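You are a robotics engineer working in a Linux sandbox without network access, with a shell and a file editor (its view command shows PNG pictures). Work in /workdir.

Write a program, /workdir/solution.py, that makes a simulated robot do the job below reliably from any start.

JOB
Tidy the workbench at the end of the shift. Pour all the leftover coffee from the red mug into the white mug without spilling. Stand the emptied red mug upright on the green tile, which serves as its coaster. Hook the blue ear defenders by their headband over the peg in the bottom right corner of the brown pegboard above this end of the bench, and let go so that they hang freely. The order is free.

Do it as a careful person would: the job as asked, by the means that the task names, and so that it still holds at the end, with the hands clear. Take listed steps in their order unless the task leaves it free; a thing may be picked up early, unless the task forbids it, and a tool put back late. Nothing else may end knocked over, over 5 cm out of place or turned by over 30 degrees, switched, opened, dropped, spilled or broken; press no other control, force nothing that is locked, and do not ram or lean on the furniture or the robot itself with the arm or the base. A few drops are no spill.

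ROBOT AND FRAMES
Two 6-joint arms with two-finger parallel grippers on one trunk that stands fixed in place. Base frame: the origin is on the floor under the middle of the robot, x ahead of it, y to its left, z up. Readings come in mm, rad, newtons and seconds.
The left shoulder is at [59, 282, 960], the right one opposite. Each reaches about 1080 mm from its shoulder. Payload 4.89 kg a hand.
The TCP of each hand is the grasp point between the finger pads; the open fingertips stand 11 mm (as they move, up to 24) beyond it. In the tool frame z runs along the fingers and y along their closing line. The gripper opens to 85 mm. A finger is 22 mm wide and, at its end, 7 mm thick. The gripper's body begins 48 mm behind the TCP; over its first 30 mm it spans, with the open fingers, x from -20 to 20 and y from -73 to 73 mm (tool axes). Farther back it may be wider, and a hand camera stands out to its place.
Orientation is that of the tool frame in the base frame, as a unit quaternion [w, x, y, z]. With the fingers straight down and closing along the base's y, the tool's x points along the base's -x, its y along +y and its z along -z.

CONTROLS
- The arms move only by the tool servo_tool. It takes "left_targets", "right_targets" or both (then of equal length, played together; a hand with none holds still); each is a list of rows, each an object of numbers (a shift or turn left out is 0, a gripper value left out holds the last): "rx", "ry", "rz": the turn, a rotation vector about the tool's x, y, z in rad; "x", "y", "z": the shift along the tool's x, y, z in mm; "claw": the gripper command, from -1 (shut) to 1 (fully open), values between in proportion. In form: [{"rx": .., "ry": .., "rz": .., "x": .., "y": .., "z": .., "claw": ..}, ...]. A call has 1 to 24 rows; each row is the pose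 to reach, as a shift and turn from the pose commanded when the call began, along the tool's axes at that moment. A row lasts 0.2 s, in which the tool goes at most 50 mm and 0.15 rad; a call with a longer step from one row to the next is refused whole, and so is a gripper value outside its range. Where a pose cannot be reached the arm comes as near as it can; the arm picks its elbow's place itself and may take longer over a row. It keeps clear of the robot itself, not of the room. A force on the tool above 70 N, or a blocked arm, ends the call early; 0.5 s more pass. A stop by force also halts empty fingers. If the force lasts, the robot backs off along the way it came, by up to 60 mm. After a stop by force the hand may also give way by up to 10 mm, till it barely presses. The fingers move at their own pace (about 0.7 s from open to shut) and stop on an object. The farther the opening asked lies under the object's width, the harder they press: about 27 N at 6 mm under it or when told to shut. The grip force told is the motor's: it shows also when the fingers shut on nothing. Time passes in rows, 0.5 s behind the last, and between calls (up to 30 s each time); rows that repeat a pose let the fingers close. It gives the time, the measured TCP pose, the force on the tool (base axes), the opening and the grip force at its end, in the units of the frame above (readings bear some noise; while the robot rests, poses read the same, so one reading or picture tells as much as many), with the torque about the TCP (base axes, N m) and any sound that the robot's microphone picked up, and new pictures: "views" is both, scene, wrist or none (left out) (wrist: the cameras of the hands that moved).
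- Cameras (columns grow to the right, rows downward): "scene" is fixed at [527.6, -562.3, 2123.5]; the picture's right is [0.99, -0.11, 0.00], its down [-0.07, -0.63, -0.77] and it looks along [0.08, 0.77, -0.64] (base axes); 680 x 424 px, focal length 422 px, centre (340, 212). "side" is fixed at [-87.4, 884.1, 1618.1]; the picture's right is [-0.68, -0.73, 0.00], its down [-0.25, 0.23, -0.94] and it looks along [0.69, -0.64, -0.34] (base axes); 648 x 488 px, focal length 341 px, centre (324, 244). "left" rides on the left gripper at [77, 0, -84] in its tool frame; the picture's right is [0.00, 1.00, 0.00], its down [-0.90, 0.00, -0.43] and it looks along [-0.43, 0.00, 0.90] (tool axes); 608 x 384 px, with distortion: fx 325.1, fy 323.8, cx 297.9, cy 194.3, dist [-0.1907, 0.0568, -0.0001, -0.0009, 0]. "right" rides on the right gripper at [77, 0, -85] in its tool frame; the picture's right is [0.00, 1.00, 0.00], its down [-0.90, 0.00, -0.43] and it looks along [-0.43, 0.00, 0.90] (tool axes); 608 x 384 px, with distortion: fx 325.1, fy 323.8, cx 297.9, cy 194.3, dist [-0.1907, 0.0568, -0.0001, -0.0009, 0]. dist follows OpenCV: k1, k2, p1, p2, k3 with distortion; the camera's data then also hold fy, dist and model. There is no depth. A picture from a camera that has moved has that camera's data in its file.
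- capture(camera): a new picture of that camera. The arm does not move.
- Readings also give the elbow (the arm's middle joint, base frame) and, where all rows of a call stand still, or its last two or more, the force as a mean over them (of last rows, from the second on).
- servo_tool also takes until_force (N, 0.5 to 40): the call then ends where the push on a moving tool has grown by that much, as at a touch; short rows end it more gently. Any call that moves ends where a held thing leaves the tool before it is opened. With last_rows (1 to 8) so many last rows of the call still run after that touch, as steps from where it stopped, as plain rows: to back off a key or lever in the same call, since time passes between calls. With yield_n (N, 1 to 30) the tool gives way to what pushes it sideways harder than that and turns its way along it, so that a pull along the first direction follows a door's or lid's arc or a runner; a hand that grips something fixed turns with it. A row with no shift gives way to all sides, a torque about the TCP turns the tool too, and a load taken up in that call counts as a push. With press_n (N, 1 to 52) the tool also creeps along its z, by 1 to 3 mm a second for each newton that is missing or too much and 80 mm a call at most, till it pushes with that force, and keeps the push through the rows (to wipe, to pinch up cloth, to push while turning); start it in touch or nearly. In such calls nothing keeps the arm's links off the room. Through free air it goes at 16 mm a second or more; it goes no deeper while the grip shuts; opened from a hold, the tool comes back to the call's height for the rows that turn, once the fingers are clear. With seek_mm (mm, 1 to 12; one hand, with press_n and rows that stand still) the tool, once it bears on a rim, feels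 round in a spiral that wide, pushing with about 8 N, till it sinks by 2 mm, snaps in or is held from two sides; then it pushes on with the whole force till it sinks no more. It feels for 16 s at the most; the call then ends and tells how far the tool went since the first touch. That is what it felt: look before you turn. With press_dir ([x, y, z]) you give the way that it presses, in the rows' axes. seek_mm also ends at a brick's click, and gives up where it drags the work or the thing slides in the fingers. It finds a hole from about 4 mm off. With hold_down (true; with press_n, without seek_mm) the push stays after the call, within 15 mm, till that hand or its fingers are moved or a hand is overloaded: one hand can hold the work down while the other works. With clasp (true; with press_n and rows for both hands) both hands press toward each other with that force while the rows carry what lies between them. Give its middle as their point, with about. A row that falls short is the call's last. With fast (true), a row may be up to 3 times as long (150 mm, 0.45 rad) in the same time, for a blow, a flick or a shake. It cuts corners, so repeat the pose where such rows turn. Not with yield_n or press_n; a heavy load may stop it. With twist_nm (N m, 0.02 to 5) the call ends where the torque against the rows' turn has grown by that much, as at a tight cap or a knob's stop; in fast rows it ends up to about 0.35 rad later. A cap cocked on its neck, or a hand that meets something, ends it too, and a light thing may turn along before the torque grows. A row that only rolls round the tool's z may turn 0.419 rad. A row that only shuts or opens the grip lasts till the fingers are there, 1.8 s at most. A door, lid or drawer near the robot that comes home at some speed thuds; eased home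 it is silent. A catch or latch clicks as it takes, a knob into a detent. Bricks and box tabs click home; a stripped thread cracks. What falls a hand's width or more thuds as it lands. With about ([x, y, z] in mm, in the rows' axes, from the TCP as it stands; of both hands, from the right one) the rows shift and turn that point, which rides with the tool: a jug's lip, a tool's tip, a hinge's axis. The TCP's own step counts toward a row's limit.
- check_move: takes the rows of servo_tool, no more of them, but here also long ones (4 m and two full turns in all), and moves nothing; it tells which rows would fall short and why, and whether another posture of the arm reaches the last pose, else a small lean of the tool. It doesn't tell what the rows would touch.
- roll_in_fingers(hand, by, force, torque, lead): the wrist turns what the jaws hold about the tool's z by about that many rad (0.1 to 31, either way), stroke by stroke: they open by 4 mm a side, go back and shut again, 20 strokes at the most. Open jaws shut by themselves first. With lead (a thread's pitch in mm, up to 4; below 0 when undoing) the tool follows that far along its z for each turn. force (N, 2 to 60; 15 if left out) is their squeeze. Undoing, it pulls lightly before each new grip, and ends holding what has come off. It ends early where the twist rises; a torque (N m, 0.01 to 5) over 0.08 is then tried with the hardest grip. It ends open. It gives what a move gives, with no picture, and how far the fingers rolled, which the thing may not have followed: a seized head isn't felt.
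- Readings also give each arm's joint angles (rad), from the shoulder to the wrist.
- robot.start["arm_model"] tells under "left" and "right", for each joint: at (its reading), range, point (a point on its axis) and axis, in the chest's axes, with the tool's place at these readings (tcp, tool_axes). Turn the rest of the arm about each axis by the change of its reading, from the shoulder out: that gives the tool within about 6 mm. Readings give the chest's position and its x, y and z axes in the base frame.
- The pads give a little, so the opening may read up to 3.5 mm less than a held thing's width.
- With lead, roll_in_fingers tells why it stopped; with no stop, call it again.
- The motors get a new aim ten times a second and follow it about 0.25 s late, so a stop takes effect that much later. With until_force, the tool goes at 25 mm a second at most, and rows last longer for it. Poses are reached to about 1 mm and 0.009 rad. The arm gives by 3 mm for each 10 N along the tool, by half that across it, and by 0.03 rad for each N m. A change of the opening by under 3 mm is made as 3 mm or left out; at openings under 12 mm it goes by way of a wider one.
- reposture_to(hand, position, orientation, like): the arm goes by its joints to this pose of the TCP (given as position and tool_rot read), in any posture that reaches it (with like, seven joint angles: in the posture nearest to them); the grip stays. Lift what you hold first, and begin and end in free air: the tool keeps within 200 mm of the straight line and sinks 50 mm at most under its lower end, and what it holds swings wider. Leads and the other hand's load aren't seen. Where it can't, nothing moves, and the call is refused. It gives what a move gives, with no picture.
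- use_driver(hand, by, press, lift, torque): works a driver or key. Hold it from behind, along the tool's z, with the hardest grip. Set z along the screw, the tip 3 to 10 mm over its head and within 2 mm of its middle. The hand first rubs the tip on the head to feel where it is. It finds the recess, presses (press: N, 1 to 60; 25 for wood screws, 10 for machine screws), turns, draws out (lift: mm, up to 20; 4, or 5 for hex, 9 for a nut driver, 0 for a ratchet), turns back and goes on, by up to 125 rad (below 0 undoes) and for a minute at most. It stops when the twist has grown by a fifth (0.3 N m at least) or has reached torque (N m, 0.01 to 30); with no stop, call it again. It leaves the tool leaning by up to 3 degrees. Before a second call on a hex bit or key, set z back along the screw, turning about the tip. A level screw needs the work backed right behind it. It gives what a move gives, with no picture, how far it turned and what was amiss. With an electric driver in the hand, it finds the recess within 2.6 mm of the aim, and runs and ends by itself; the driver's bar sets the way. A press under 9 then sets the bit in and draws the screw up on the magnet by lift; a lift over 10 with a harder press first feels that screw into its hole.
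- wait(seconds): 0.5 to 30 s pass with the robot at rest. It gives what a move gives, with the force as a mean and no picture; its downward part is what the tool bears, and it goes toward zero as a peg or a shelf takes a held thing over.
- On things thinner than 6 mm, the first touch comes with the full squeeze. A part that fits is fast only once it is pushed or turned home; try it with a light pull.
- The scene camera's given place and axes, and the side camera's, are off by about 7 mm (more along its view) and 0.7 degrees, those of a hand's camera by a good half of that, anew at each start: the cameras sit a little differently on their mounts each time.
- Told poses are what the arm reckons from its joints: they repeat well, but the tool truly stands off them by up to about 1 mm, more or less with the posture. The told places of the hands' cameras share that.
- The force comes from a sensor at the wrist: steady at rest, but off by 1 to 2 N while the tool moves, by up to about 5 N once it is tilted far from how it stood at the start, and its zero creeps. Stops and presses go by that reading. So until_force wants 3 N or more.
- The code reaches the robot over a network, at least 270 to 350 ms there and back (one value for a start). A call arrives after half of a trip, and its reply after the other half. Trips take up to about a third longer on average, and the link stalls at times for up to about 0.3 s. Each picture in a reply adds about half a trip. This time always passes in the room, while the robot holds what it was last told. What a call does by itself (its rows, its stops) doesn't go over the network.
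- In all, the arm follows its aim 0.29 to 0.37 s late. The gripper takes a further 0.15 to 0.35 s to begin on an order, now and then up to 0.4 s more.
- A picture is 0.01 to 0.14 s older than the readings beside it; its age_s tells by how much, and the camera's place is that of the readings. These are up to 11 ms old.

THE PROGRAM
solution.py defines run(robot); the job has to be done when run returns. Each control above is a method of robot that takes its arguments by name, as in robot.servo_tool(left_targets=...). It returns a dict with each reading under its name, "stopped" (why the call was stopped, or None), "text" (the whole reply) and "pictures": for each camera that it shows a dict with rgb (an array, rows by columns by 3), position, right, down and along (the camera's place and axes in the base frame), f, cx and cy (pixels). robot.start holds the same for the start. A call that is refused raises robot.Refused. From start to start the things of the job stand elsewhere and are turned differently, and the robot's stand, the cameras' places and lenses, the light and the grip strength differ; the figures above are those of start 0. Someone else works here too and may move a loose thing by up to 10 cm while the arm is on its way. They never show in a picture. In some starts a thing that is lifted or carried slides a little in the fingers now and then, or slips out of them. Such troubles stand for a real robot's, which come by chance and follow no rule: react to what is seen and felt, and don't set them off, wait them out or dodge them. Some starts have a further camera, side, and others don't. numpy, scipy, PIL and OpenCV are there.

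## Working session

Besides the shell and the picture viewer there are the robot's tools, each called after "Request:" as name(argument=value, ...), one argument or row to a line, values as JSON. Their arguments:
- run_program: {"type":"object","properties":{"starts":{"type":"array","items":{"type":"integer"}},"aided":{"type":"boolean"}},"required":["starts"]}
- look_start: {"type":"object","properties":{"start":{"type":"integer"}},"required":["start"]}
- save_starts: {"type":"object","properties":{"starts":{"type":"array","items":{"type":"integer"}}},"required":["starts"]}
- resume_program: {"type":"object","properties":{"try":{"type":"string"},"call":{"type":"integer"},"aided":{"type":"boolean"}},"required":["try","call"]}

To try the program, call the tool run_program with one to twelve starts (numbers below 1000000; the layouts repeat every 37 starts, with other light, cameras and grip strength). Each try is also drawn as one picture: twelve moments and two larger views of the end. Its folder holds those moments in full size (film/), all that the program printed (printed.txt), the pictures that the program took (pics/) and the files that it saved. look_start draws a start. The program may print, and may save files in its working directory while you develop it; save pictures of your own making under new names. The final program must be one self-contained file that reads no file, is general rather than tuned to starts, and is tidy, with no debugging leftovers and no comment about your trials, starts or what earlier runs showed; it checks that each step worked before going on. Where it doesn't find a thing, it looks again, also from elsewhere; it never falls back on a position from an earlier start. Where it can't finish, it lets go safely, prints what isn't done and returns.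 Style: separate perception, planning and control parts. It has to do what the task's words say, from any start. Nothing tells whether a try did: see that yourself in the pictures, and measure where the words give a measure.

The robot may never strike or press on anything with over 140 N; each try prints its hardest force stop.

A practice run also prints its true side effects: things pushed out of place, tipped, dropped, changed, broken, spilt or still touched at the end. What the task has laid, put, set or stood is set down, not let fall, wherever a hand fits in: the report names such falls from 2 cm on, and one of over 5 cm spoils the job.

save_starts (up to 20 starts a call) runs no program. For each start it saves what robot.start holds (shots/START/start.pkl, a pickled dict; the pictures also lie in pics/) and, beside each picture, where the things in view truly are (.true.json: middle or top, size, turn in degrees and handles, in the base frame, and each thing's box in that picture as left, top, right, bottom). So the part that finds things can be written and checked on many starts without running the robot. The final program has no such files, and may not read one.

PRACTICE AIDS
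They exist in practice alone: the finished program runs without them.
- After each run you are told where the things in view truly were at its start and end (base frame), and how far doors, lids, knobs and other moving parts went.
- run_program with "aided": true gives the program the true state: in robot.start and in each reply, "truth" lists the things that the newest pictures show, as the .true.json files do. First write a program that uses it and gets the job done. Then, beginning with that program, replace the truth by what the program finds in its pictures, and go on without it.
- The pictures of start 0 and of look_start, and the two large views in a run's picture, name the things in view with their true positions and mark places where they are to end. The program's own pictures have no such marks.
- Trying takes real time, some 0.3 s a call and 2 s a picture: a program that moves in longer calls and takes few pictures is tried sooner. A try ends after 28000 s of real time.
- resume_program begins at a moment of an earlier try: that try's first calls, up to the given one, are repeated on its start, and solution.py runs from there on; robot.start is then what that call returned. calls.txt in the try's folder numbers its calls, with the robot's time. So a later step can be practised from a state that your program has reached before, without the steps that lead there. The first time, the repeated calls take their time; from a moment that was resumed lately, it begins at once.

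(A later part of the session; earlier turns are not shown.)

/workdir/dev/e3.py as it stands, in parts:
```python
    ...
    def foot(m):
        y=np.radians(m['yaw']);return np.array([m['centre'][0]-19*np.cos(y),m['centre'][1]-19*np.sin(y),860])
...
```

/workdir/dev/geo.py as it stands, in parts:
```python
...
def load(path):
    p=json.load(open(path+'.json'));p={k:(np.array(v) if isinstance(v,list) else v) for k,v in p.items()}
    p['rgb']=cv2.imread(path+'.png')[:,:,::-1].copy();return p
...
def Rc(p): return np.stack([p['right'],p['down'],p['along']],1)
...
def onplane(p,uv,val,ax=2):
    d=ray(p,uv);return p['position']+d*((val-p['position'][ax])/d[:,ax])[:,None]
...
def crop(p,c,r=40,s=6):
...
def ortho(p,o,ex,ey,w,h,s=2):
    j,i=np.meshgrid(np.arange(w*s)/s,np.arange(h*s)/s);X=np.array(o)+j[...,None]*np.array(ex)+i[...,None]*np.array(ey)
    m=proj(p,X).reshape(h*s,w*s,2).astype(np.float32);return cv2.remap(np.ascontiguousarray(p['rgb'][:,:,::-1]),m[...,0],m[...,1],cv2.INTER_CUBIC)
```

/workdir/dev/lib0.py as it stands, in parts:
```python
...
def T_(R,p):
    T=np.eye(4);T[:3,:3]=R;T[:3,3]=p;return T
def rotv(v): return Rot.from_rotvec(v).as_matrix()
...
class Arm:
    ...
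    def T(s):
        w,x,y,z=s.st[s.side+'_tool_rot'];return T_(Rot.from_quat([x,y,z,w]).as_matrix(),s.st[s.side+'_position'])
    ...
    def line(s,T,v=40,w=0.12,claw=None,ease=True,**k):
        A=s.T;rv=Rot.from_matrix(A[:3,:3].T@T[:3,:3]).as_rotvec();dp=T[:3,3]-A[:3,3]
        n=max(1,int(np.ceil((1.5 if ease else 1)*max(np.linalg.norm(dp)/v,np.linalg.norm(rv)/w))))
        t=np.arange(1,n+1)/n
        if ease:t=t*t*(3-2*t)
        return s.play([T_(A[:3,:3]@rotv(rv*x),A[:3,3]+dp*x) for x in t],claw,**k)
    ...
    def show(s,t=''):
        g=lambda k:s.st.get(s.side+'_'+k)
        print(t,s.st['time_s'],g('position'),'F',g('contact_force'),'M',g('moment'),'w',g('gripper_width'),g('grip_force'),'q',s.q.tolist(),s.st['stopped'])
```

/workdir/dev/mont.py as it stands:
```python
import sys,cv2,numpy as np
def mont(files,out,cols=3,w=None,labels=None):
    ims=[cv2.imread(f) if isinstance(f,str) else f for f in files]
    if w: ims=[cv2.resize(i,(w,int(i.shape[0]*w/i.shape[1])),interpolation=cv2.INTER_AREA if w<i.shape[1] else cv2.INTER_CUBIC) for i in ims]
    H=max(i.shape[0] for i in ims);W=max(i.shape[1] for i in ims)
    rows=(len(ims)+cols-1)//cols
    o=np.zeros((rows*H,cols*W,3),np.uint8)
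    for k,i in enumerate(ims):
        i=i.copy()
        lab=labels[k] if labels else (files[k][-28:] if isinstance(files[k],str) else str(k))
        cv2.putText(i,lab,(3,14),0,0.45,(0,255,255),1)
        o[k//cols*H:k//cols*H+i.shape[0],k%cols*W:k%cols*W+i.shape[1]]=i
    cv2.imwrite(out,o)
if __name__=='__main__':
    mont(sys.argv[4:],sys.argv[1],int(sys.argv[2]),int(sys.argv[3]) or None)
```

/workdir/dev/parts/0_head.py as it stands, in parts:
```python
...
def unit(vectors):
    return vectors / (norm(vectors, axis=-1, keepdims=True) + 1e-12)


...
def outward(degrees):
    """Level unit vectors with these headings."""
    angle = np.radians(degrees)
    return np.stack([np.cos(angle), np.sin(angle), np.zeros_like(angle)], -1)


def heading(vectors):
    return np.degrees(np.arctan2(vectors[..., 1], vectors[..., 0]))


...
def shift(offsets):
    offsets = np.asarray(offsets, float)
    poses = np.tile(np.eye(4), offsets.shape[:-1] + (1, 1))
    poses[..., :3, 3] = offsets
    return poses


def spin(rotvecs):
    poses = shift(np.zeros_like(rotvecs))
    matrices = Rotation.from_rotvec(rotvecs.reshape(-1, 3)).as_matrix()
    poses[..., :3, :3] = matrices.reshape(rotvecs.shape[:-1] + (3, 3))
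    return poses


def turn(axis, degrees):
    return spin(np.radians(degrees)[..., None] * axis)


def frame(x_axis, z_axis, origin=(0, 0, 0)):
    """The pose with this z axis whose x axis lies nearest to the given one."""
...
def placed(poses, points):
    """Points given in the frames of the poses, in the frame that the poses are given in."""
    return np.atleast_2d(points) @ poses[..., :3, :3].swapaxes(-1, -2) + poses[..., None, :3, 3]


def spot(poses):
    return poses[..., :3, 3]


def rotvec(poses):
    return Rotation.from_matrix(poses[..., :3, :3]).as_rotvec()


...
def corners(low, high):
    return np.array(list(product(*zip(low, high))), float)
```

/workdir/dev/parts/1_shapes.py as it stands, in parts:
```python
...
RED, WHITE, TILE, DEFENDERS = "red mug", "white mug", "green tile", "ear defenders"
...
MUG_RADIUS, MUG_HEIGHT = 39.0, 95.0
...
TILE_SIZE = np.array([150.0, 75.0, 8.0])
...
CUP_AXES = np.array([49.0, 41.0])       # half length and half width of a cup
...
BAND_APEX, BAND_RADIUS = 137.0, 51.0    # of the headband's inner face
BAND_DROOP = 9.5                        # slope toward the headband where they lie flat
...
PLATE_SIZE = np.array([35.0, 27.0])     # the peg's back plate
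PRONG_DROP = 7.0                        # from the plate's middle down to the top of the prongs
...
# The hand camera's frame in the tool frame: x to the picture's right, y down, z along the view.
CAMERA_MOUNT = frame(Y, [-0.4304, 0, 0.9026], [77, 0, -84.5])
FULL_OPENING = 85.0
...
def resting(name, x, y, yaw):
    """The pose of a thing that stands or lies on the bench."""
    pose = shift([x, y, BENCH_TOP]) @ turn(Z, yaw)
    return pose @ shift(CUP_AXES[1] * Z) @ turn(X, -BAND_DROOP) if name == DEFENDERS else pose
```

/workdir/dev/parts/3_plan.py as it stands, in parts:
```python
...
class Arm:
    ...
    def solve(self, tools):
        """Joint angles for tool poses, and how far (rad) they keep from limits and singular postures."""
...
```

```bash
cd /workdir; cat > dev/ba.py <<'E'
import sys;sys.path.insert(0,'/workdir/dev')
from geo import *
from scipy.optimize import least_squares
def spots(p):
    g=p['rgb'].min(2).astype(np.float32);g=cv2.GaussianBlur(g,(0,0),0.8);bg=cv2.medianBlur(p['rgb'].min(2),31).astype(np.float32)
    d=g-bg;n,lab,st,_=cv2.connectedComponentsWithStats((d>28).astype(np.uint8));o=[]
    for k in range(1,n):
        x,y,w,h,a=st[k]
        if 5<a<300 and max(w,h)<2*min(w,h) and x>3 and y>3 and x+w<604 and y+h<380:
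            yy,xx=np.nonzero(lab==k);ww=d[yy,xx]-28;R,G,B=np.median(p['rgb'][max(0,y-6):y+h+6,max(0,x-6):x+w+6].reshape(-1,3),0)
            if R>1.45*B and R>60:o.append([(xx*ww).sum()/ww.sum(),(yy*ww).sum()/ww.sum()])
    return np.array(o).reshape(-1,2)
def fixed(p,x):
    q=dict(p);R=Rc(p);R2=R@rotv(x[3:6]);q['position']=p['position']+R@x[:3];q['right'],q['down'],q['along']=R2.T;return q
def ba(ps):
    obs=[(p,spots(p)) for p in ps];obs=[(p,u) for p,u in obs if len(u)>1]
    x=np.zeros(6)
    for tol in(12,8,4,2.5):
        P=np.vstack([onplane(fixed(p,x),u,860)[:,:2] for p,u in obs]);v=np.concatenate([[i]*len(u) for i,(p,u) in enumerate(obs)])
        D=np.linalg.norm(P[:,None]-P,axis=2);pairs=[]
        for i in range(len(P)):
            for w in set(v):
                if w>v[i]:
                    j=np.flatnonzero(v==w);j=j[D[i,j].argmin()]
                    if D[i,j]<tol:pairs.append((i,j))
        pairs=np.array(pairs)
        def res(x):
            P=np.vstack([onplane(fixed(p,x),u,860)[:,:2] for p,u in obs]);return (P[pairs[:,0]]-P[pairs[:,1]]).ravel()
        r=least_squares(res,x,loss='soft_l1',f_scale=0.7,x_scale=[1,1,1,.003,.003,.003]);x=r.x
    sd=np.sqrt(np.diag(np.linalg.inv(r.jac.T@r.jac)))*np.median(abs(r.fun))*1.5
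    print(len(pairs),'med',np.median(abs(r.fun)).round(2),'t',x[:3].round(2),'r',np.degrees(x[3:]).round(2),'sd',sd[:3].round(2),np.degrees(sd[3:]).round(2))
    return x
if __name__=='__main__':
    ps=[load(f'runs/004_start0/pics/{n:03d}_left') for n in(0,2,5,7,10,13,17,20,22,25)]+[load(f'runs/005_start0/pics/{n:03d}_left') for n in(4,7,13)]+[load(f'runs/006_start0/pics/{n:03d}_left') for n in(63,80,120)]
    x=ba(ps);np.save('dev/fix0.npy',x)
    ims=[load(f'runs/004_start0/pics/{n:03d}_left') for n in(30,32,35,37,40,42)]
    q=dict(ims[0]);q['rgb']=np.max([p['rgb'] for p in ims],0)
    mont([crop(q,(170,300),55,8),crop(q,(425,300),55,8)],'/tmp/m1.png',2)
E
python3 dev/ba.py
```

```text
411 med 0.19 t [ 1.9  -4.95 -6.77] r [-0.27 -0.29  0.67] sd [0.03 0.03 0.03] [0. 0. 0.]
```

View /tmp/m1.png

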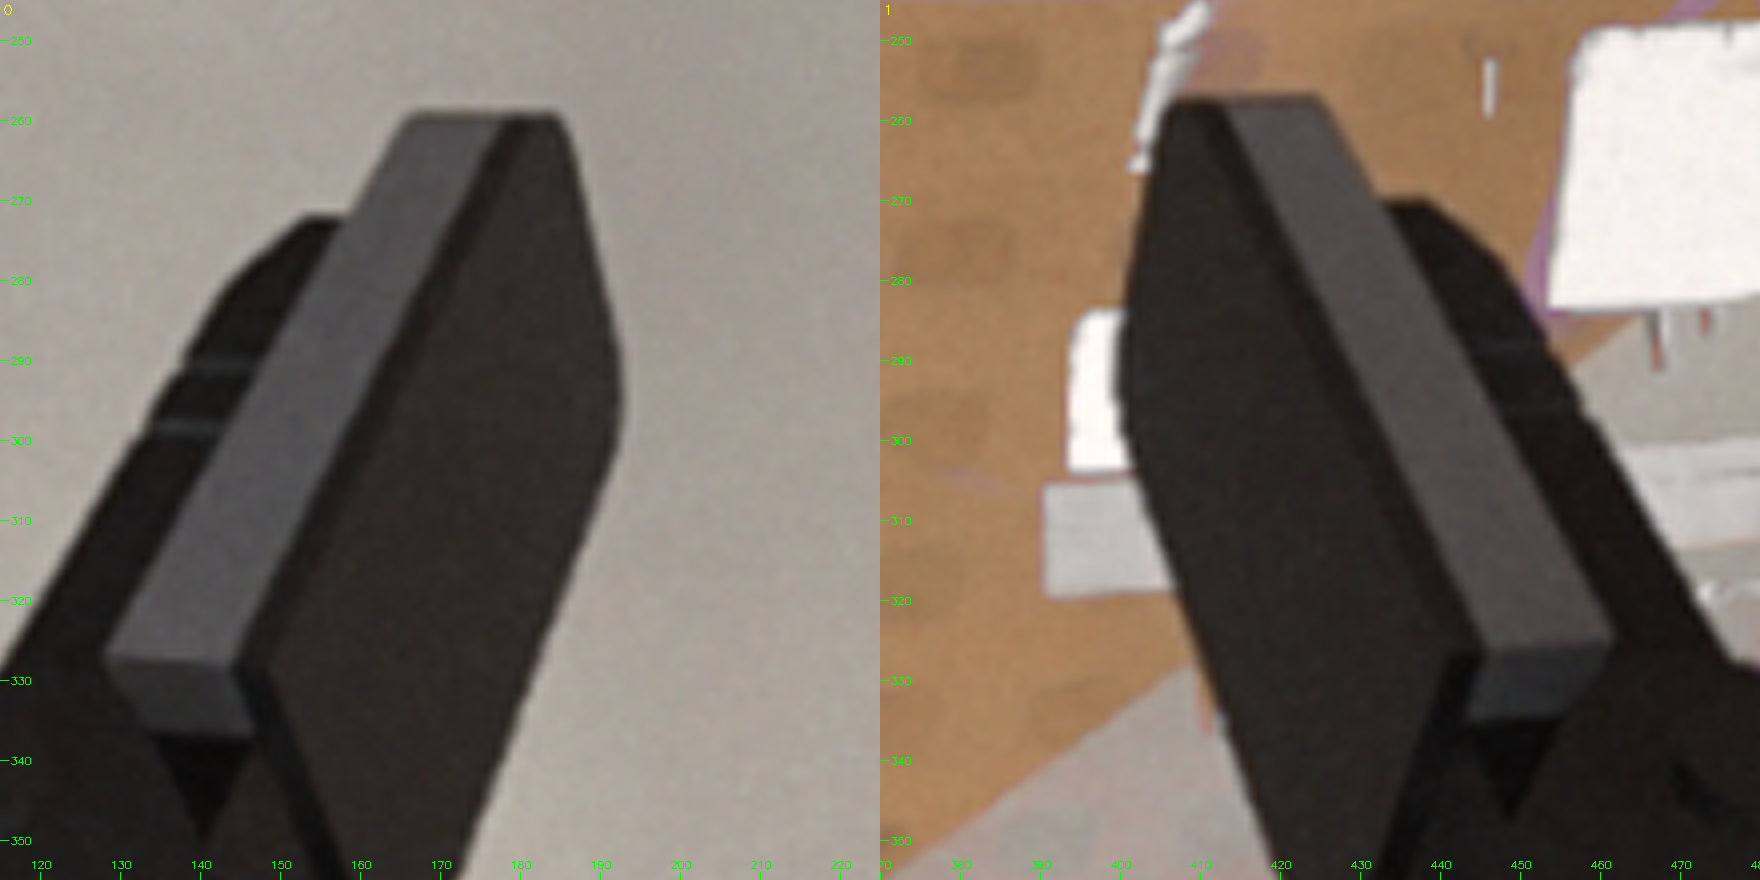

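```bash
cd /workdir; cat > /tmp/a.py <<'E'
import sys;sys.path.insert(0,'/workdir/dev')
from ba import *
np.set_printoptions(precision=1,suppress=True,linewidth=200)
x=np.load('dev/fix0.npy')
P=pickle.load(open('runs/004_start0/views.pkl','rb'))
Ms=[np.linalg.inv(T)@T_(Rc(p),p['position']) for p,T in P]
M=np.mean(Ms,0);print(M[:3,3],np.std(Ms,0)[:3,3]);print(M.round(4).tolist())
p=dict(P[0][0]);p['position']=M[:3,3];p['right'],p['down'],p['along']=M[:3,:3].T;p=fixed(p,x)
print('left',onplane(p,[[184.5,259.3],[187,266],[190,279],[192.6,290],[192.8,297],[190.5,305],[183,323],[173,352],[148,329]],-42.5,1))
print('right',onplane(p,[[406,257.3],[403.8,264],[401.2,279],[399.3,290],[399.5,297],[402,305],[408.5,323],[418.5,352],[441.5,327]],42.5,1))
print(onplane(p,[[166,259],[184.5,259.2],[158.5,272],[128,327],[425,256.8],[406,257.3],[432,270],[462,325]],11,0))
# orthographic-ish looks at the ear defenders and mugs
L=lambda r,n:fixed(load(f'runs/{r}_start0/pics/{n:03d}_left'),x)
yaw=np.radians(164);ex=np.array([np.cos(yaw),np.sin(yaw),0]);h=np.array([-np.sin(yaw),np.cos(yaw),0]);c=np.array([412,444,901])-46*h
ims=[]
for r,n in(('004',5),('004',13),('004',17),('005',4)):
    o=ortho(L(r,n),c-90*ex+160*h,ex,-h,180,230,3)
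    for k in range(-80,90,10):cv2.line(o,((90+k)*3,160*3-4),((90+k)*3,160*3+4),(0,255,0))
    for k in range(-60,160,10):cv2.line(o,(90*3-4,(160-k)*3),(90*3+4,(160-k)*3),(0,255,0))
    ims.append(o)
mont(ims,'/tmp/m1.png',4,480)
E
python3 /tmp/a.py
```

```text
[ 76.7   0.  -84.7] [0.2 0.3 0.3]
[[0.0007, -0.9029, -0.4297, 76.6744], [1.0, 0.0005, 0.0007, 0.0014], [-0.0004, -0.4297, 0.9029, -84.7166], [0.0, 0.0, 0.0, 1.0]]
left [[  9.4 -42.5   9.6]
 [  5.4 -42.5  10.5]
 [ -1.2 -42.5  10.5]
 [ -7.2 -42.5  10.5]
 [ -9.7 -42.5   9.1]
 [-10.4 -42.5   5.1]
 [ -9.8 -42.5  -5.2]
 [-10.4 -42.5 -18.3]
 [ 11.1 -42.5 -26.8]]
right [[  9.3  42.5   9.6]
 [  5.4  42.5  10.5]
 [ -2.   42.5  10.2]
 [ -7.7  42.5   9.9]
 [-10.   42.5   8.2]
 [-10.4  42.5   4. ]
 [-10.5  42.5  -5.5]
 [-10.8  42.5 -18.8]
 [ 11.2  42.5 -27. ]]
[[ 11.  -48.9   7.5]
 [ 11.  -41.6   7.6]
 [ 11.  -49.   -0.4]
 [ 11.  -49.1 -26.4]
 [ 11.   49.    7.2]
 [ 11.   41.6   7.4]
 [ 11.   48.9  -0.7]
 [ 11.   49.1 -26.7]]
```

View /tmp/m1.png

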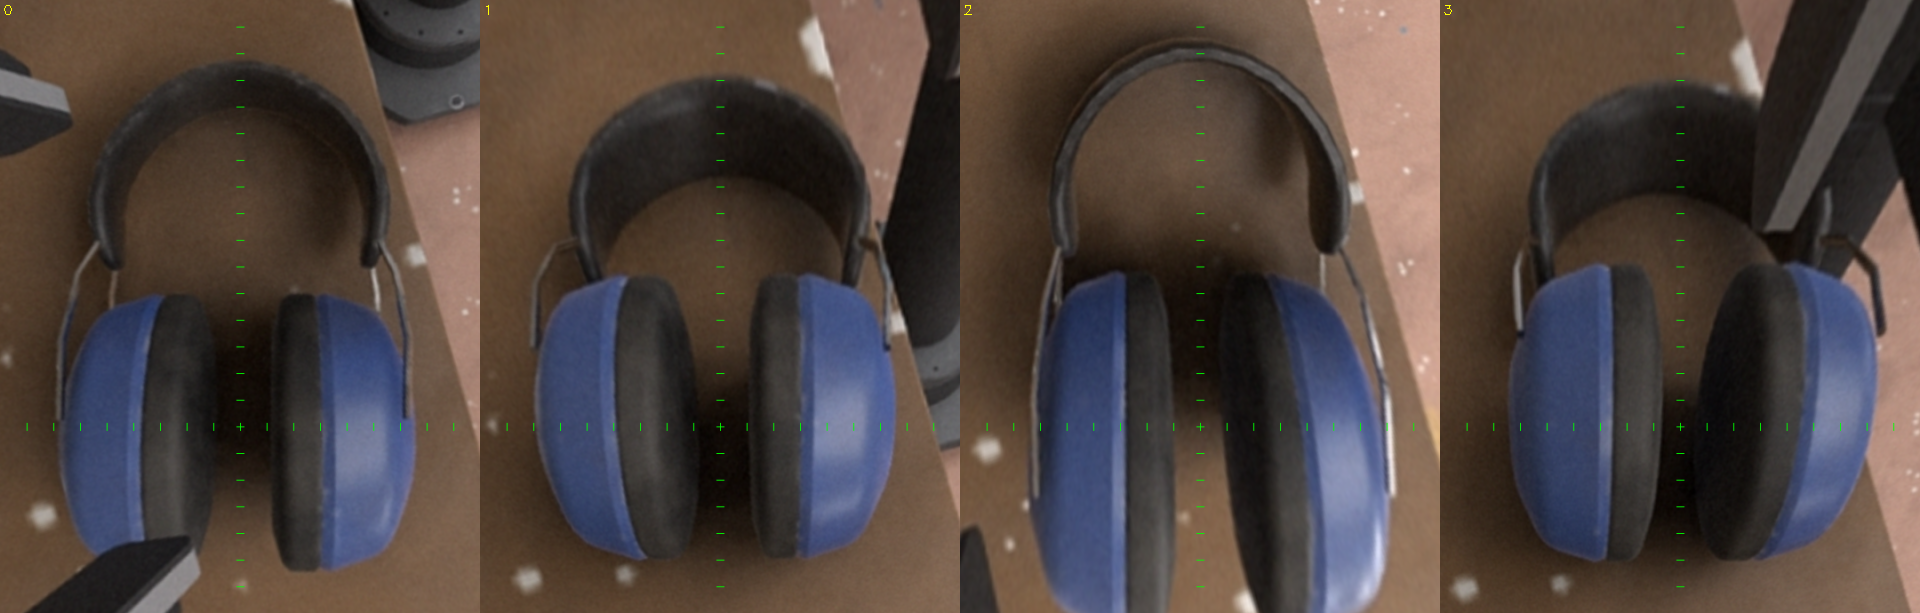

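```bash
cd /workdir/dev/parts; cat > 2_see.py <<'E'
# ======================================================================================
# Perception
# ======================================================================================

# Everything is found by its outline. outline(eye) gives, in the thing's own frame, points on the
# outline as seen from eye and outward normals that stand square to the lines of sight. colour
# names a map of the picture that is about 1 higher just inside the outline than just outside.
Looks = namedtuple("Looks", "colour outline")

# The ways in which a fit may move a thing, as rows of (shift, rotation) in its own frame.
SLIDE_X, SLIDE_Y, SLIDE_Z, TURN_X, TURN_Y, TURN_Z = np.diag([1, 1, 1, 0.02, 0.02, 0.02])


def colour_maps(rgb):
    logs = np.log(cv2.GaussianBlur(rgb.astype(np.float32), (0, 0), 0.7) + 10)
    red, green, blue = logs.transpose(2, 0, 1)

    def ramp(values, low, high):
        return np.clip((values - low) / (high - low), 0, 1)

    brown = ramp(red - blue, 0.25, 0.55)
    return {"pale": logs.min(-1) / 0.45, "dark": -logs.max(-1) / 0.45, "brown": brown, "grey": 1 - brown,
            "red": ramp(red - green, 0.42, 0.65), "blue": ramp(blue - red, 0.08, 0.4),
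            "green": ramp(green - np.maximum(red, blue), 0.0, 0.12),
            "shade": -np.exp(logs).mean(-1) / 70}


def finger_boxes(opening):
    """Corner points of boxes round the pads and their links, in the tool frame."""
    half = opening / 2
    boxes = [corners([-13, half - 1.5, -30], [13, half + 14, 13 + 0.25 * (FULL_OPENING - opening)]),
             corners([-20, half - 8, -55], [20, 80, -17 + 0.25 * (FULL_OPENING - opening)])]
    return boxes + [box * [1, -1, 1] for box in boxes]


class View:
    """A picture of a hand camera, as colour maps that can be read at places in the room."""

    def __init__(self, picture, correction):
        self.picture = picture
        self.pose = frame(picture["right"], picture["along"], picture["position"]) @ correction
        self.eye = spot(self.pose)
        self.maps = colour_maps(picture["rgb"])

    def project(self, points):
        picture = self.picture
        local = ((points - self.eye) @ self.pose[:3, :3]).astype(np.float32)
        depth = np.maximum(local[..., 2], 1e-2)
        u, v = np.clip(local[..., 0] / depth, -3, 3), np.clip(local[..., 1] / depth, -3, 3)
        k1, k2, p1, p2 = picture["dist"][:4]
        r2 = u * u + v * v
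        gain = 1 + r2 * (k1 + k2 * r2) + 2 * (p1 * v + p2 * u)
        pixels = np.stack([(u * gain + p2 * r2) * picture["f"] + picture["cx"],
                           (v * gain + p1 * r2) * picture["fy"] + picture["cy"]], -1)
        return np.where(local[..., 2:] > 1, pixels, -99).astype(np.float32)

    def read(self, colour, points):
        """The map's values at these points; NaN where they are hidden or out of the picture."""
        pixels = self.project(points).reshape(-1, points.shape[-2], 2)
        values = cv2.remap(self.maps[colour], pixels, None, cv2.INTER_LINEAR, borderValue=np.nan)
        return values.reshape(points.shape[:-1])

    def hide(self, solids):
        """Blank out what lies behind convex solids, each given by points."""
        hidden = np.zeros(self.picture["rgb"].shape[:2], np.uint8)
        for points in solids:
            cv2.fillConvexPoly(hidden, cv2.convexHull(self.project(points).astype(np.int32)), 1)
        for values in self.maps.values():
            values[hidden > 0] = np.nan
        return self

    def outline(self, looks, pose):
        points, normals = looks.outline(placed(inv(pose), self.eye)[0])
        return placed(pose, points), normals @ pose[:3, :3].T

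    def pixel_size(self, points):
        return norm(points - self.eye, axis=-1, keepdims=True) / self.picture["f"]

    def contrast(self, colour, points, across):
        return self.read(colour, points - across) - self.read(colour, points + across)


# ---- outlines

def crease(points, tangents, outwards, eye):
    """An outline along an edge that stays put on the thing."""
    normals = unit(np.cross(tangents, points - eye))
    return points, normals * np.sign(dot(normals, outwards))[:, None]


def polyline(vertices, facing, step, eye):
    """An outline along straight edges that run anticlockwise round the facing direction."""
    points, tangents = [], []
    for a, b in zip(np.array(vertices[:-1], float), np.array(vertices[1:], float)):
        count = max(1, round(norm(b - a) / step))
        points += [a + (b - a) * (index + 0.5) / count for index in range(count)]
        tangents += [b - a] * count
    return crease(np.array(points), np.array(tangents), np.cross(tangents, facing), eye)


def joined(*outlines):
    return tuple(np.vstack(parts) for parts in zip(*outlines))


RING = outward(np.arange(0, 360, 7.5))
RECTANGLE = np.array([[1, 1], [-1, 1], [-1, -1], [1, -1], [1, 1]]) / 2
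MUG_SOLID = np.vstack([(MUG_RADIUS + 2) * RING + height * Z for height in (0, MUG_HEIGHT + 1)])
HANDLE_SOLID = corners([35, -9, 12], [80, 9, 88])


def lining_outline(eye):
    """Where the red mug's white lining ends at the rim."""
    return crease(37.2 * RING + (MUG_HEIGHT - 0.5) * Z, np.cross(Z, RING), RING, eye)


def mug_outline(eye):
    """The rim where the wall is turned away from the eye, else the foot."""
    facing = RING @ eye > MUG_RADIUS
    points = np.where(facing[:, None], 36 * RING + 2 * Z, MUG_RADIUS * RING + (MUG_HEIGHT - 2) * Z)
    return crease(points, np.cross(Z, RING), RING, eye)


def handle_outline(eye):
    arc = np.array([[47, 0, 77], [52, 0, 77], [57, 0, 75], [61, 0, 73], [65, 0, 69], [68, 0, 63]], float)
    normals = unit(np.cross(np.gradient(arc, axis=0), arc - eye))
    return joined((arc + 6 * normals, normals), (arc - 6 * normals, -normals))


def tile_outline(eye):
    return polyline(np.c_[RECTANGLE * TILE_SIZE[:2], np.full(5, TILE_SIZE[2] / 2)], Z, 9, eye)


def shell_surface():
    """Points and normals of one blue shell, ring by ring from the seam to the crown."""
    knots = np.linspace(0, 1, len(SHELL_PROFILE))
    depth, size = (np.interp(np.linspace(0, 1, 41), knots, values) for values in SHELL_PROFILE.T)
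    oval = outward(np.arange(0, 360, 3.0))[:, :2] * CUP_AXES
    points = np.concatenate([depth[:, None, None] + np.zeros((1, len(oval), 1)), size[:, None, None] * oval], -1)
    tangents = np.roll(points, -1, 1) - np.roll(points, 1, 1)
    return points, unit(np.cross(tangents, np.gradient(points, axis=0)))


SHELL_PROFILE = np.array([[28.5, 1.0], [33, 1.0], [44, 0.9], [52, 0.76], [57, 0.55], [60, 0.3], [61, 0.02]])
SHELL_POINTS, SHELL_NORMALS = shell_surface()


def shells_outline(eye):
    """Both shells: the rounded skyline, and the seam with the cushion where it faces the eye."""
    outlines = []
    for mirror in np.array([[1, 1, 1], [-1, 1, 1]]):
        points, normals = SHELL_POINTS * mirror, SHELL_NORMALS * mirror
        facing = dot(normals, unit(eye - points))
        rings = np.arange(len(points))
        for half in (points[0, :, 1] >= 0, points[0, :, 1] < 0):
            grazing = np.where(half, abs(facing), 1).argmin(1)
            skyline = (rings, grazing)
            keep = abs(facing[skyline]) < 0.06
            outlines.append((points[skyline][keep][::2], normals[skyline][keep][::2]))
        seam = np.flatnonzero(facing[0] > 0.15)[::3]
        outlines.append(crease(points[0, seam], np.cross(X, normals[0, seam]), -X * mirror, eye))
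    return joined(*outlines)


def band_outline(eye):
    """The headband's outer skyline."""
    radial = outward(np.linspace(10, 170, 17))
    middle = radial * (BAND_RADIUS + 5) + (BAND_APEX - BAND_RADIUS) * Y
    edge = middle + np.where(dot(radial, eye - middle) < 0, 16, -16)[:, None] * np.sign(eye[2]) * Z
    return crease(edge, np.cross(Z, radial), radial, eye)


def plate_outline(eye):
    return polyline(np.c_[np.full(5, -2), RECTANGLE * PLATE_SIZE + [0, PRONG_DROP]], X, 3, eye)


def board_outline(eye):
    """The pegboard's edges, from its bottom right corner."""
    return polyline([450 * Z, 0 * Z, 550 * Y], X, 15, eye)


def pads_outline(eye):
    """The tips of the fully open fingers."""
    half = FULL_OPENING / 2
    tip = np.array([[9.5, half + 6, 9.5], [9.5, half + 0.7, 9.5], [5, half, 10.5], [-7, half, 10.3],
                    [-10.4, half, 4], [-10.5, half, -18]])
    sight = np.array([10, half, 0]) - eye
    return joined(*(polyline(points, -mirror[1] * sight * mirror, 1.5, eye)
                    for mirror in np.array([[1, 1, 1], [1, -1, 1]])
                    for points in (tip[:2] * mirror, tip[2:4] * mirror, tip[4:] * mirror)))


LOOKS = {RED: Looks("pale", lining_outline), WHITE: Looks("pale", mug_outline),
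         TILE: Looks("green", tile_outline), DEFENDERS: Looks("blue", shells_outline)}
BAND, PLATE = Looks("dark", band_outline), Looks("grey", plate_outline)
BOARD, PADS = Looks("brown", board_outline), Looks("shade", pads_outline)


# ---- matching outlines

def support(contrasts, share=0.6):
    """How well an outline shows, from 0 to 1; less if under that share of it is in view."""
    seen = np.isfinite(contrasts).sum(-1)
    return np.nansum(np.clip(contrasts, 0, 1), -1) / np.maximum(seen, share * contrasts.shape[-1])


def match(view, looks, pose, share=0.6):
    points, normals = view.outline(looks, pose)
    across = normals * np.maximum(2.0, 2.2 * view.pixel_size(points))
    return support(view.contrast(looks.colour, points, across), share)


def scan(view, looks, seeds, offsets, count=4, share=0.6):
    """The best few poses among the seeds, each shifted by whichever offset suits it best."""
    results = []
    for seed in seeds:
        points, normals = view.outline(looks, seed)
        scores = support(view.contrast(looks.colour, points + offsets[:, None], 4.5 * normals), share)
        results.append((scores.max(), shift(offsets[scores.argmax()]) @ seed))
    return [pose for score, pose in sorted(results, key=lambda result: -result[0])[:count] if score > 0.3]


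def fit(views, looks, pose, freedoms, spans=(7, 4, 2.5, 2)):
    """Move a pose within its freedoms until the outline lies on the edges in the pictures."""
    freedoms = np.array(freedoms)
    for span in spans:
        rows, misses, weights = [], [], []
        for view in views:
            points, normals = view.outline(looks, pose)
            size = view.pixel_size(points)
            steps = np.maximum(span, 2 * size) * np.linspace(-1, 1, 41)
            edges = view.contrast(looks.colour, points[:, None] + steps[..., None] * normals[:, None],
                                  1.2 * (size * normals)[:, None])
            edges = np.nan_to_num(edges) * np.isfinite(edges).all(1, keepdims=True)
            strength = edges.max(1)
            peak = np.maximum(edges - 0.8 * strength[:, None], 0) + 1e-9
            misses.append(dot(peak, steps) / peak.sum(1))
            weights.append(np.clip(strength - 0.15, 0, 0.5) * 2)
            local, turned = placed(inv(pose), points), normals @ pose[:3, :3]
            rows.append(np.c_[turned, np.cross(local, turned)] @ freedoms.T)
        rows, misses, weights = np.vstack(rows), np.concatenate(misses), np.concatenate(weights)
        move, trust = np.zeros(len(freedoms)), weights
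        for _ in range(6):
            move = np.linalg.solve((rows.T * trust) @ rows + 0.1 * np.eye(len(move)), (rows.T * trust) @ misses)
            trust = weights / (1 + ((misses - rows @ move) / (0.25 * span)) ** 2) ** 2
        twist = move @ freedoms
        pose = pose @ shift(twist[:3]) @ spin(twist[3:])
    return pose


def lattice(reach, step, axes=(X, Y)):
    steps = np.arange(-reach, reach + 0.1, step)
    return np.array(list(product(steps, repeat=len(axes)))) @ np.array(axes)


# ---- the camera, the pegboard and the peg

def calibrate(pictures, tool):
    """The correction to the told camera pose that puts the open fingertips where they show."""
    brightest = np.max([picture["rgb"] for picture in pictures], axis=0)
    view = View({**pictures[-1], "rgb": brightest}, np.eye(4))
    seeds = tool @ shift(np.outer((-12, -6, 0, 6, 12), CAMERA_MOUNT[:3, 2]))
    offsets = lattice(12, 2, view.pose[:3, :2].T)
    freedoms = [SLIDE_X, SLIDE_Y, SLIDE_Z, np.r_[0, 0, 0, 0.02 * CAMERA_MOUNT[:3, 2]]]
    fits = [fit([view], PADS, seed, freedoms, (4, 3, 2, 1, 1)) for seed in scan(view, PADS, seeds, offsets)]
    seen = max(fits, key=lambda pose: match(view, PADS, pose), default=None)
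    if seen is None or match(view, PADS, seen) < 0.6:
        return None
    return inv(view.pose) @ tool @ inv(seen) @ view.pose


def sight_corner(view):
    """The direction from the camera to the pegboard's bottom right corner, if it is in view."""
    ahead = outward(heading(view.pose[:3, 2]))
    right, down = np.meshgrid(np.linspace(-1.3, 1.3, 651), np.linspace(-0.8, 0.9, 426))
    rays = ahead + right[..., None] * np.cross(ahead, Z) - down[..., None] * Z
    brown = view.read("brown", view.eye + 1000 * rays)
    mask = cv2.morphologyEx((brown > 0.5).astype(np.uint8), cv2.MORPH_OPEN, np.ones((5, 5)))
    count, labels, stats, _ = cv2.connectedComponentsWithStats(mask)
    for label in 1 + np.argsort(-stats[1:, cv2.CC_STAT_AREA]):
        rows, columns = np.nonzero(labels == label)
        if len(rows) < 2500:
            break
        edge = np.percentile(columns, 99.7)
        near = abs(columns - edge) < 6
        row, column = rows[near].max(), int(edge)
        beside, below = brown[max(row - 50, 0):row, column + 6:column + 30], brown[row + 8:row + 24, column - 20:column]
        if down[rows.min(), 0] < -0.1 and all(part.size and (part < 0.5).mean() > 0.7 for part in (beside, below)):
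            return unit(rays[row, column])
    return None


def crossing(eyes, rays):
    """The point nearest to all lines of sight, and by how much the worst of them misses it."""
    across = np.eye(3) - np.einsum("ni,nj->nij", rays, rays)
    point = np.linalg.solve(across.sum(0) + 1e-9 * np.eye(3), np.einsum("nij,nj->i", across, eyes))
    return point, norm(np.einsum("nij,nj->ni", across, point - np.array(eyes)), axis=1).max()


def find_board(views):
    """The pose of the pegboard's bottom right corner, from views taken at different places."""
    sights = [(view, sight_corner(view)) for view in views]
    sights = [(view, ray) for view, ray in sights if ray is not None]
    if len(sights) < 2:
        return None
    views, rays = zip(*sights)
    corner, miss = crossing([view.eye for view in views], np.array(rays))

    def score(pose):
        return np.mean([match(view, BOARD, pose, 0.4) for view in views])

    seeds = shift(corner) @ turn(Z, heading(rays[0]) + np.arange(-75, 76, 5))
    fits = (fit(views, BOARD, seed, [SLIDE_X, SLIDE_Y, SLIDE_Z, TURN_Z / 4], (20, 12, 6, 4)) for seed in seeds)
    board = max(fits, key=score)
    return board if miss < 20 and score(board) > 0.6 else None


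def find_peg(views, board):
    """The pose of the peg nearest to the pegboard's corner, from views taken at different places."""
    seeds = board @ shift([[0, left, up] for left, up in product(range(30, 200, 60), range(30, 480, 60))])
    sights = []
    for view in views:
        fits = [fit([view], PLATE, seed, [SLIDE_Y, SLIDE_Z])
                for seed in scan(view, PLATE, seeds, lattice(30, 3, board[:3, 1:3].T), 8)]
        fits = [pose for pose in fits if match(view, PLATE, pose) > 0.55]
        if fits:
            sights.append((view, min(fits, key=lambda pose: norm(spot(pose) - spot(board)))))
    if len(sights) < 2:
        return None
    eyes = np.array([view.eye for view, _ in sights])
    point, miss = crossing(eyes, unit(np.array([spot(pose) for _, pose in sights]) - eyes))
    peg = shift(point - spot(board)) @ board
    if miss > 5 or abs(spot(inv(board) @ peg)[0]) > 30:
        return None
    return fit([view for view, _ in sights], PLATE, peg, [SLIDE_X, SLIDE_Y, SLIDE_Z], (3, 2))


# ---- the things on the bench

def with_handle(view, mug, colour):
    """The mug's pose turned to where its handle shows best, and how well it does."""
    poses = mug @ turn(Z, np.arange(0, 360, 6))
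    handle = Looks(colour, handle_outline)
    best = max(poses, key=lambda pose: match(view, handle, pose))
    best = fit([view], handle, best, [TURN_Z], (4, 3))
    return best, match(view, handle, best)


def is_red(view, mug):
    near_side = MUG_RADIUS * outward(heading(view.eye - spot(mug)) + np.array([-25, 0, 25]))
    wall = spot(mug) + np.vstack([near_side + height * Z for height in (25, 45, 65)])
    return support(view.read("red", wall)) > 0.4 or with_handle(view, mug, "red")[1] > 0.55


def settle(view, name, pose):
    """Fit a resting thing from a rough pose. Gives the pose and how sure it is, from 0 to 1."""
    looks = LOOKS[name]
    if name == DEFENDERS:
        flat = turn(X, BAND_DROOP)[:3, :3].T
        freedoms = [SLIDE_X, np.r_[flat.T @ Y, 0, 0, 0], np.r_[0, 0, 0, 0.02 * flat.T @ Z]]
        x, y, _ = spot(fit([view], looks, pose, freedoms))
        turned = [fit([view], looks, resting(name, x, y, heading(pose[:3, 0]) + half), freedoms)
                  for half in (0, 180)]
        pose = max(turned, key=lambda option: match(view, BAND, option))
    else:
        pose = fit([view], looks, pose, [SLIDE_X, SLIDE_Y] + [TURN_Z] * (name == TILE))
    if name in (RED, WHITE) and is_red(view, pose) != (name == RED):
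        return pose, 0.0
    return pose, match(view, looks, pose, 0.45 if name == TILE else 0.6)


def find(view, name, places):
    """The pose of a thing that rests within 30 mm of one of these places, if it shows there."""
    looks = LOOKS[name]
    if name in (TILE, DEFENDERS):
        around = places[:, None] + lattice(45, 9) + (60 if name == DEFENDERS else 8) * Z
        places = places[support(view.read(looks.colour, around), 1) > 0.12]
    yaws = range(0, 180, 10) if name in (TILE, DEFENDERS) else [0]
    seeds = [resting(name, x, y, yaw) for (x, y, _), yaw in product(places, yaws)]
    results = [settle(view, name, pose) for pose in scan(view, looks, seeds, lattice(30, 5), 6, 0.5)]
    pose, sureness = max(results, key=lambda result: result[1], default=(None, 0))
    if sureness < 0.62:
        return None
    return with_handle(view, pose, "red" if name == RED else "pale")[0] if name in (RED, WHITE) else pose


E
cd /workdir; cat > dev/sol.py <<'E'
import sys,json,pickle,time,glob,os
PARTS=sorted(glob.glob('/workdir/dev/parts/[0-9]_*.py'))
for f in PARTS: exec(compile(open(f).read(),f,'exec'))
from mont import mont
np.set_printoptions(precision=1,suppress=True,linewidth=200)
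def load(path):
    p=json.load(open(path+'.json'));p={k:(np.array(v) if isinstance(v,list) else v) for k,v in p.items()}
    p['rgb']=cv2.imread(path+'.png')[:,:,::-1].copy();return p
def truth(things):
    o={};mugs=[t for t in things if t['name']=='mug'];peg=room=None
    for n,m in zip((RED,WHITE),mugs):
        c=np.array(m['centre'])-19*outward(m['yaw']);o[n]=resting(n,c[0],c[1],m['yaw'])
    for t in things:
        if t['name']=='subway tile':o[TILE]=resting(TILE,*t['centre'][:2],t['yaw'])
        if t['name']=='ear defenders':
            c=np.array(t['centre'])-46*outward(t['yaw']+90);o[DEFENDERS]=resting(DEFENDERS,c[0],c[1],t['yaw'])
        if 'hook' in t['name']:
            peg=shift(t['top'])@turn(Z,t['yaw']+90)@shift([28,0,0]);room=peg@shift([0,-80,-1602])
    return o,peg,room
def start_truth(i): return truth(json.load(open(f'/workdir/shots/{i%37}/pics/000_scene.true.json'))['things'])
def tool_of(p): return frame(p['right'],p['along'],p['position'])@inv(CAMERA_MOUNT)
def mkview(p,fix=np.eye(4),opening=85,hide=True):
    v=View(p,fix)
    if hide:v.hide([placed(tool_of(p),b) for b in finger_boxes(opening)])
    return v
def draw(view,items,s=1,colour=None):
    im=view.picture['rgb'][:,:,::-1].copy()
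    if colour: im=cv2.cvtColor((np.nan_to_num(view.maps[colour],nan=.5)*255).astype(np.uint8),cv2.COLOR_GRAY2BGR)
    else: im[np.isnan(view.maps['pale'])]//=2;im[np.isnan(view.maps['pale']),0]+=60
    im=cv2.resize(im,None,fx=s,fy=s,interpolation=cv2.INTER_CUBIC)
    for looks,pose in items:
        if pose is None:continue
        P,N=view.outline(looks,pose);a=view.project(P);b=view.project(P+2*N)
        for u,v in zip(a,b):
            cv2.line(im,tuple(((u+.5)*s).astype(int)),tuple(((v+.5)*s).astype(int)),(0,255,255),1);cv2.circle(im,tuple(((u+.5)*s).astype(int)),1,(0,255,0),-1)
    return im
def err(a,b,mod=360):
    if a is None:return 'none'
    d=spot(a)-spot(b);y=(heading(a[:3,0])-heading(b[:3,0])+mod/2)%mod-mod/2
    return f'({d[0]:.1f},{d[1]:.1f},{y:.1f})'
E
sed -i 's/\[77, 0, -84.5\]/[76.7, 0, -84.7]/; s/\[-0.4304, 0, 0.9026\]/[-0.43, 0, 0.9028]/' dev/parts/1_shapes.py
cat > /tmp/a.py <<'E'
import sys;sys.path.insert(0,'/workdir/dev')
from sol import *
L=lambda r,n:load(f'runs/{r}_start0/pics/{n:03d}_left')
ps=[L('004',n) for n in(30,32,42)]
t=time.time();fix=calibrate(ps,tool_of(ps[-1]));print(spot(fix),np.degrees(rotvec(fix)).round(2),time.time()-t)
x=np.load('dev/fix0.npy');true=shift(x[:3])@spin(x[3:]);print(x[:3])
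th,peg,room=start_truth(0)
vs=[mkview(p,fix) for p in ps[:2]];t=time.time();b=find_board(vs);print(spot(b),heading(b[:3,0]),time.time()-t)
hv=[mkview(L('004',n),fix) for n in(35,42,37,40)]
for pair in((0,1),(1,2),(1,3),(2,3)):
    t=time.time();g=find_peg([hv[i] for i in pair],b);print(pair,None if g is None else spot(g),time.time()-t)
ims=[draw(mkview(ps[-1],fix,hide=False),[(PADS,tool_of(ps[-1]))]),draw(vs[0],[(BOARD,b)]),draw(hv[1],[(PLATE,g)])]
cells=np.array([[x,y,860.] for x in range(330,1030,60) for y in range(40,760,60)])
for r,n in(('004',0),('004',2),('004',5),('004',7),('004',13),('004',17),('004',20),('004',22),('004',25)):
    v=mkview(L(r,n),fix);t=time.time();f={k:find(v,k,cells) for k in th}
    print(n,{k[:3]:err(f[k],th[k],180 if k==TILE else 360)+(f' {match(v,LOOKS[k],f[k]):.2f}' if f[k] is not None else '') for k in th},round(time.time()-t,1))
    ims.append(draw(v,[(LOOKS[k],f[k]) for k in f]+[(BAND,f[DEFENDERS]),(Looks('red',handle_outline),f[RED]),(Looks('red',handle_outline),f[WHITE])]))
mont(ims,'/tmp/m1.png',3)
E
OMP_NUM_THREADS=1 python3 /tmp/a.py
```

```text
[ 1.1 -4.5 -7.2] [0.  0.  0.5] 0.0644681453704834
[ 1.9 -4.9 -6.8]
[1029.2  303.4 1298.6] 0.7655522094309205 0.2942922115325928
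(0, 1) None 0.08564400672912598
(1, 2) None 0.0961606502532959
(1, 3) None 0.09569716453552246
(2, 3) None 0.11172008514404297
0 {'red': '(-3.5,1.4,3.9) 0.68', 'whi': '(-2.7,3.6,-148.8) 0.78', 'gre': '(-2.4,1.6,-0.3) 0.99', 'ear': '(-2.9,1.2,0.1) 0.80'} 0.8
2 {'red': '(-2.9,0.7,-3.0) 0.68', 'whi': '(-2.8,3.0,1.9) 0.77', 'gre': '(-1.8,1.5,-0.4) 1.00', 'ear': '(-3.2,1.2,-0.4) 0.79'} 0.8
5 {'red': 'none', 'whi': 'none', 'gre': 'none', 'ear': '(-1.4,0.1,-0.6) 0.75'} 0.6
7 {'red': 'none', 'whi': 'none', 'gre': 'none', 'ear': '(-2.1,1.0,1.1) 0.78'} 0.7
13 {'red': 'none', 'whi': '(-439.0,-201.7,0.0) 0.68', 'gre': 'none', 'ear': '(-0.1,0.8,0.5) 0.69'} 0.7
17 {'red': 'none', 'whi': 'none', 'gre': 'none', 'ear': '(-1.7,-1.3,0.1) 0.69'} 0.7
20 {'red': '(-2.4,-1.7,2.1) 0.64', 'whi': 'none', 'gre': 'none', 'ear': 'none'} 0.4
22 {'red': '(-0.6,-0.9,5.5) 0.67', 'whi': '(-0.6,1.9,-49.7) 0.77', 'gre': 'none', 'ear': 'none'} 0.4
25 {'red': '(1.7,-2.1,152.6) 0.62', 'whi': 'none', 'gre': 'none', 'ear': 'none'} 0.4
```

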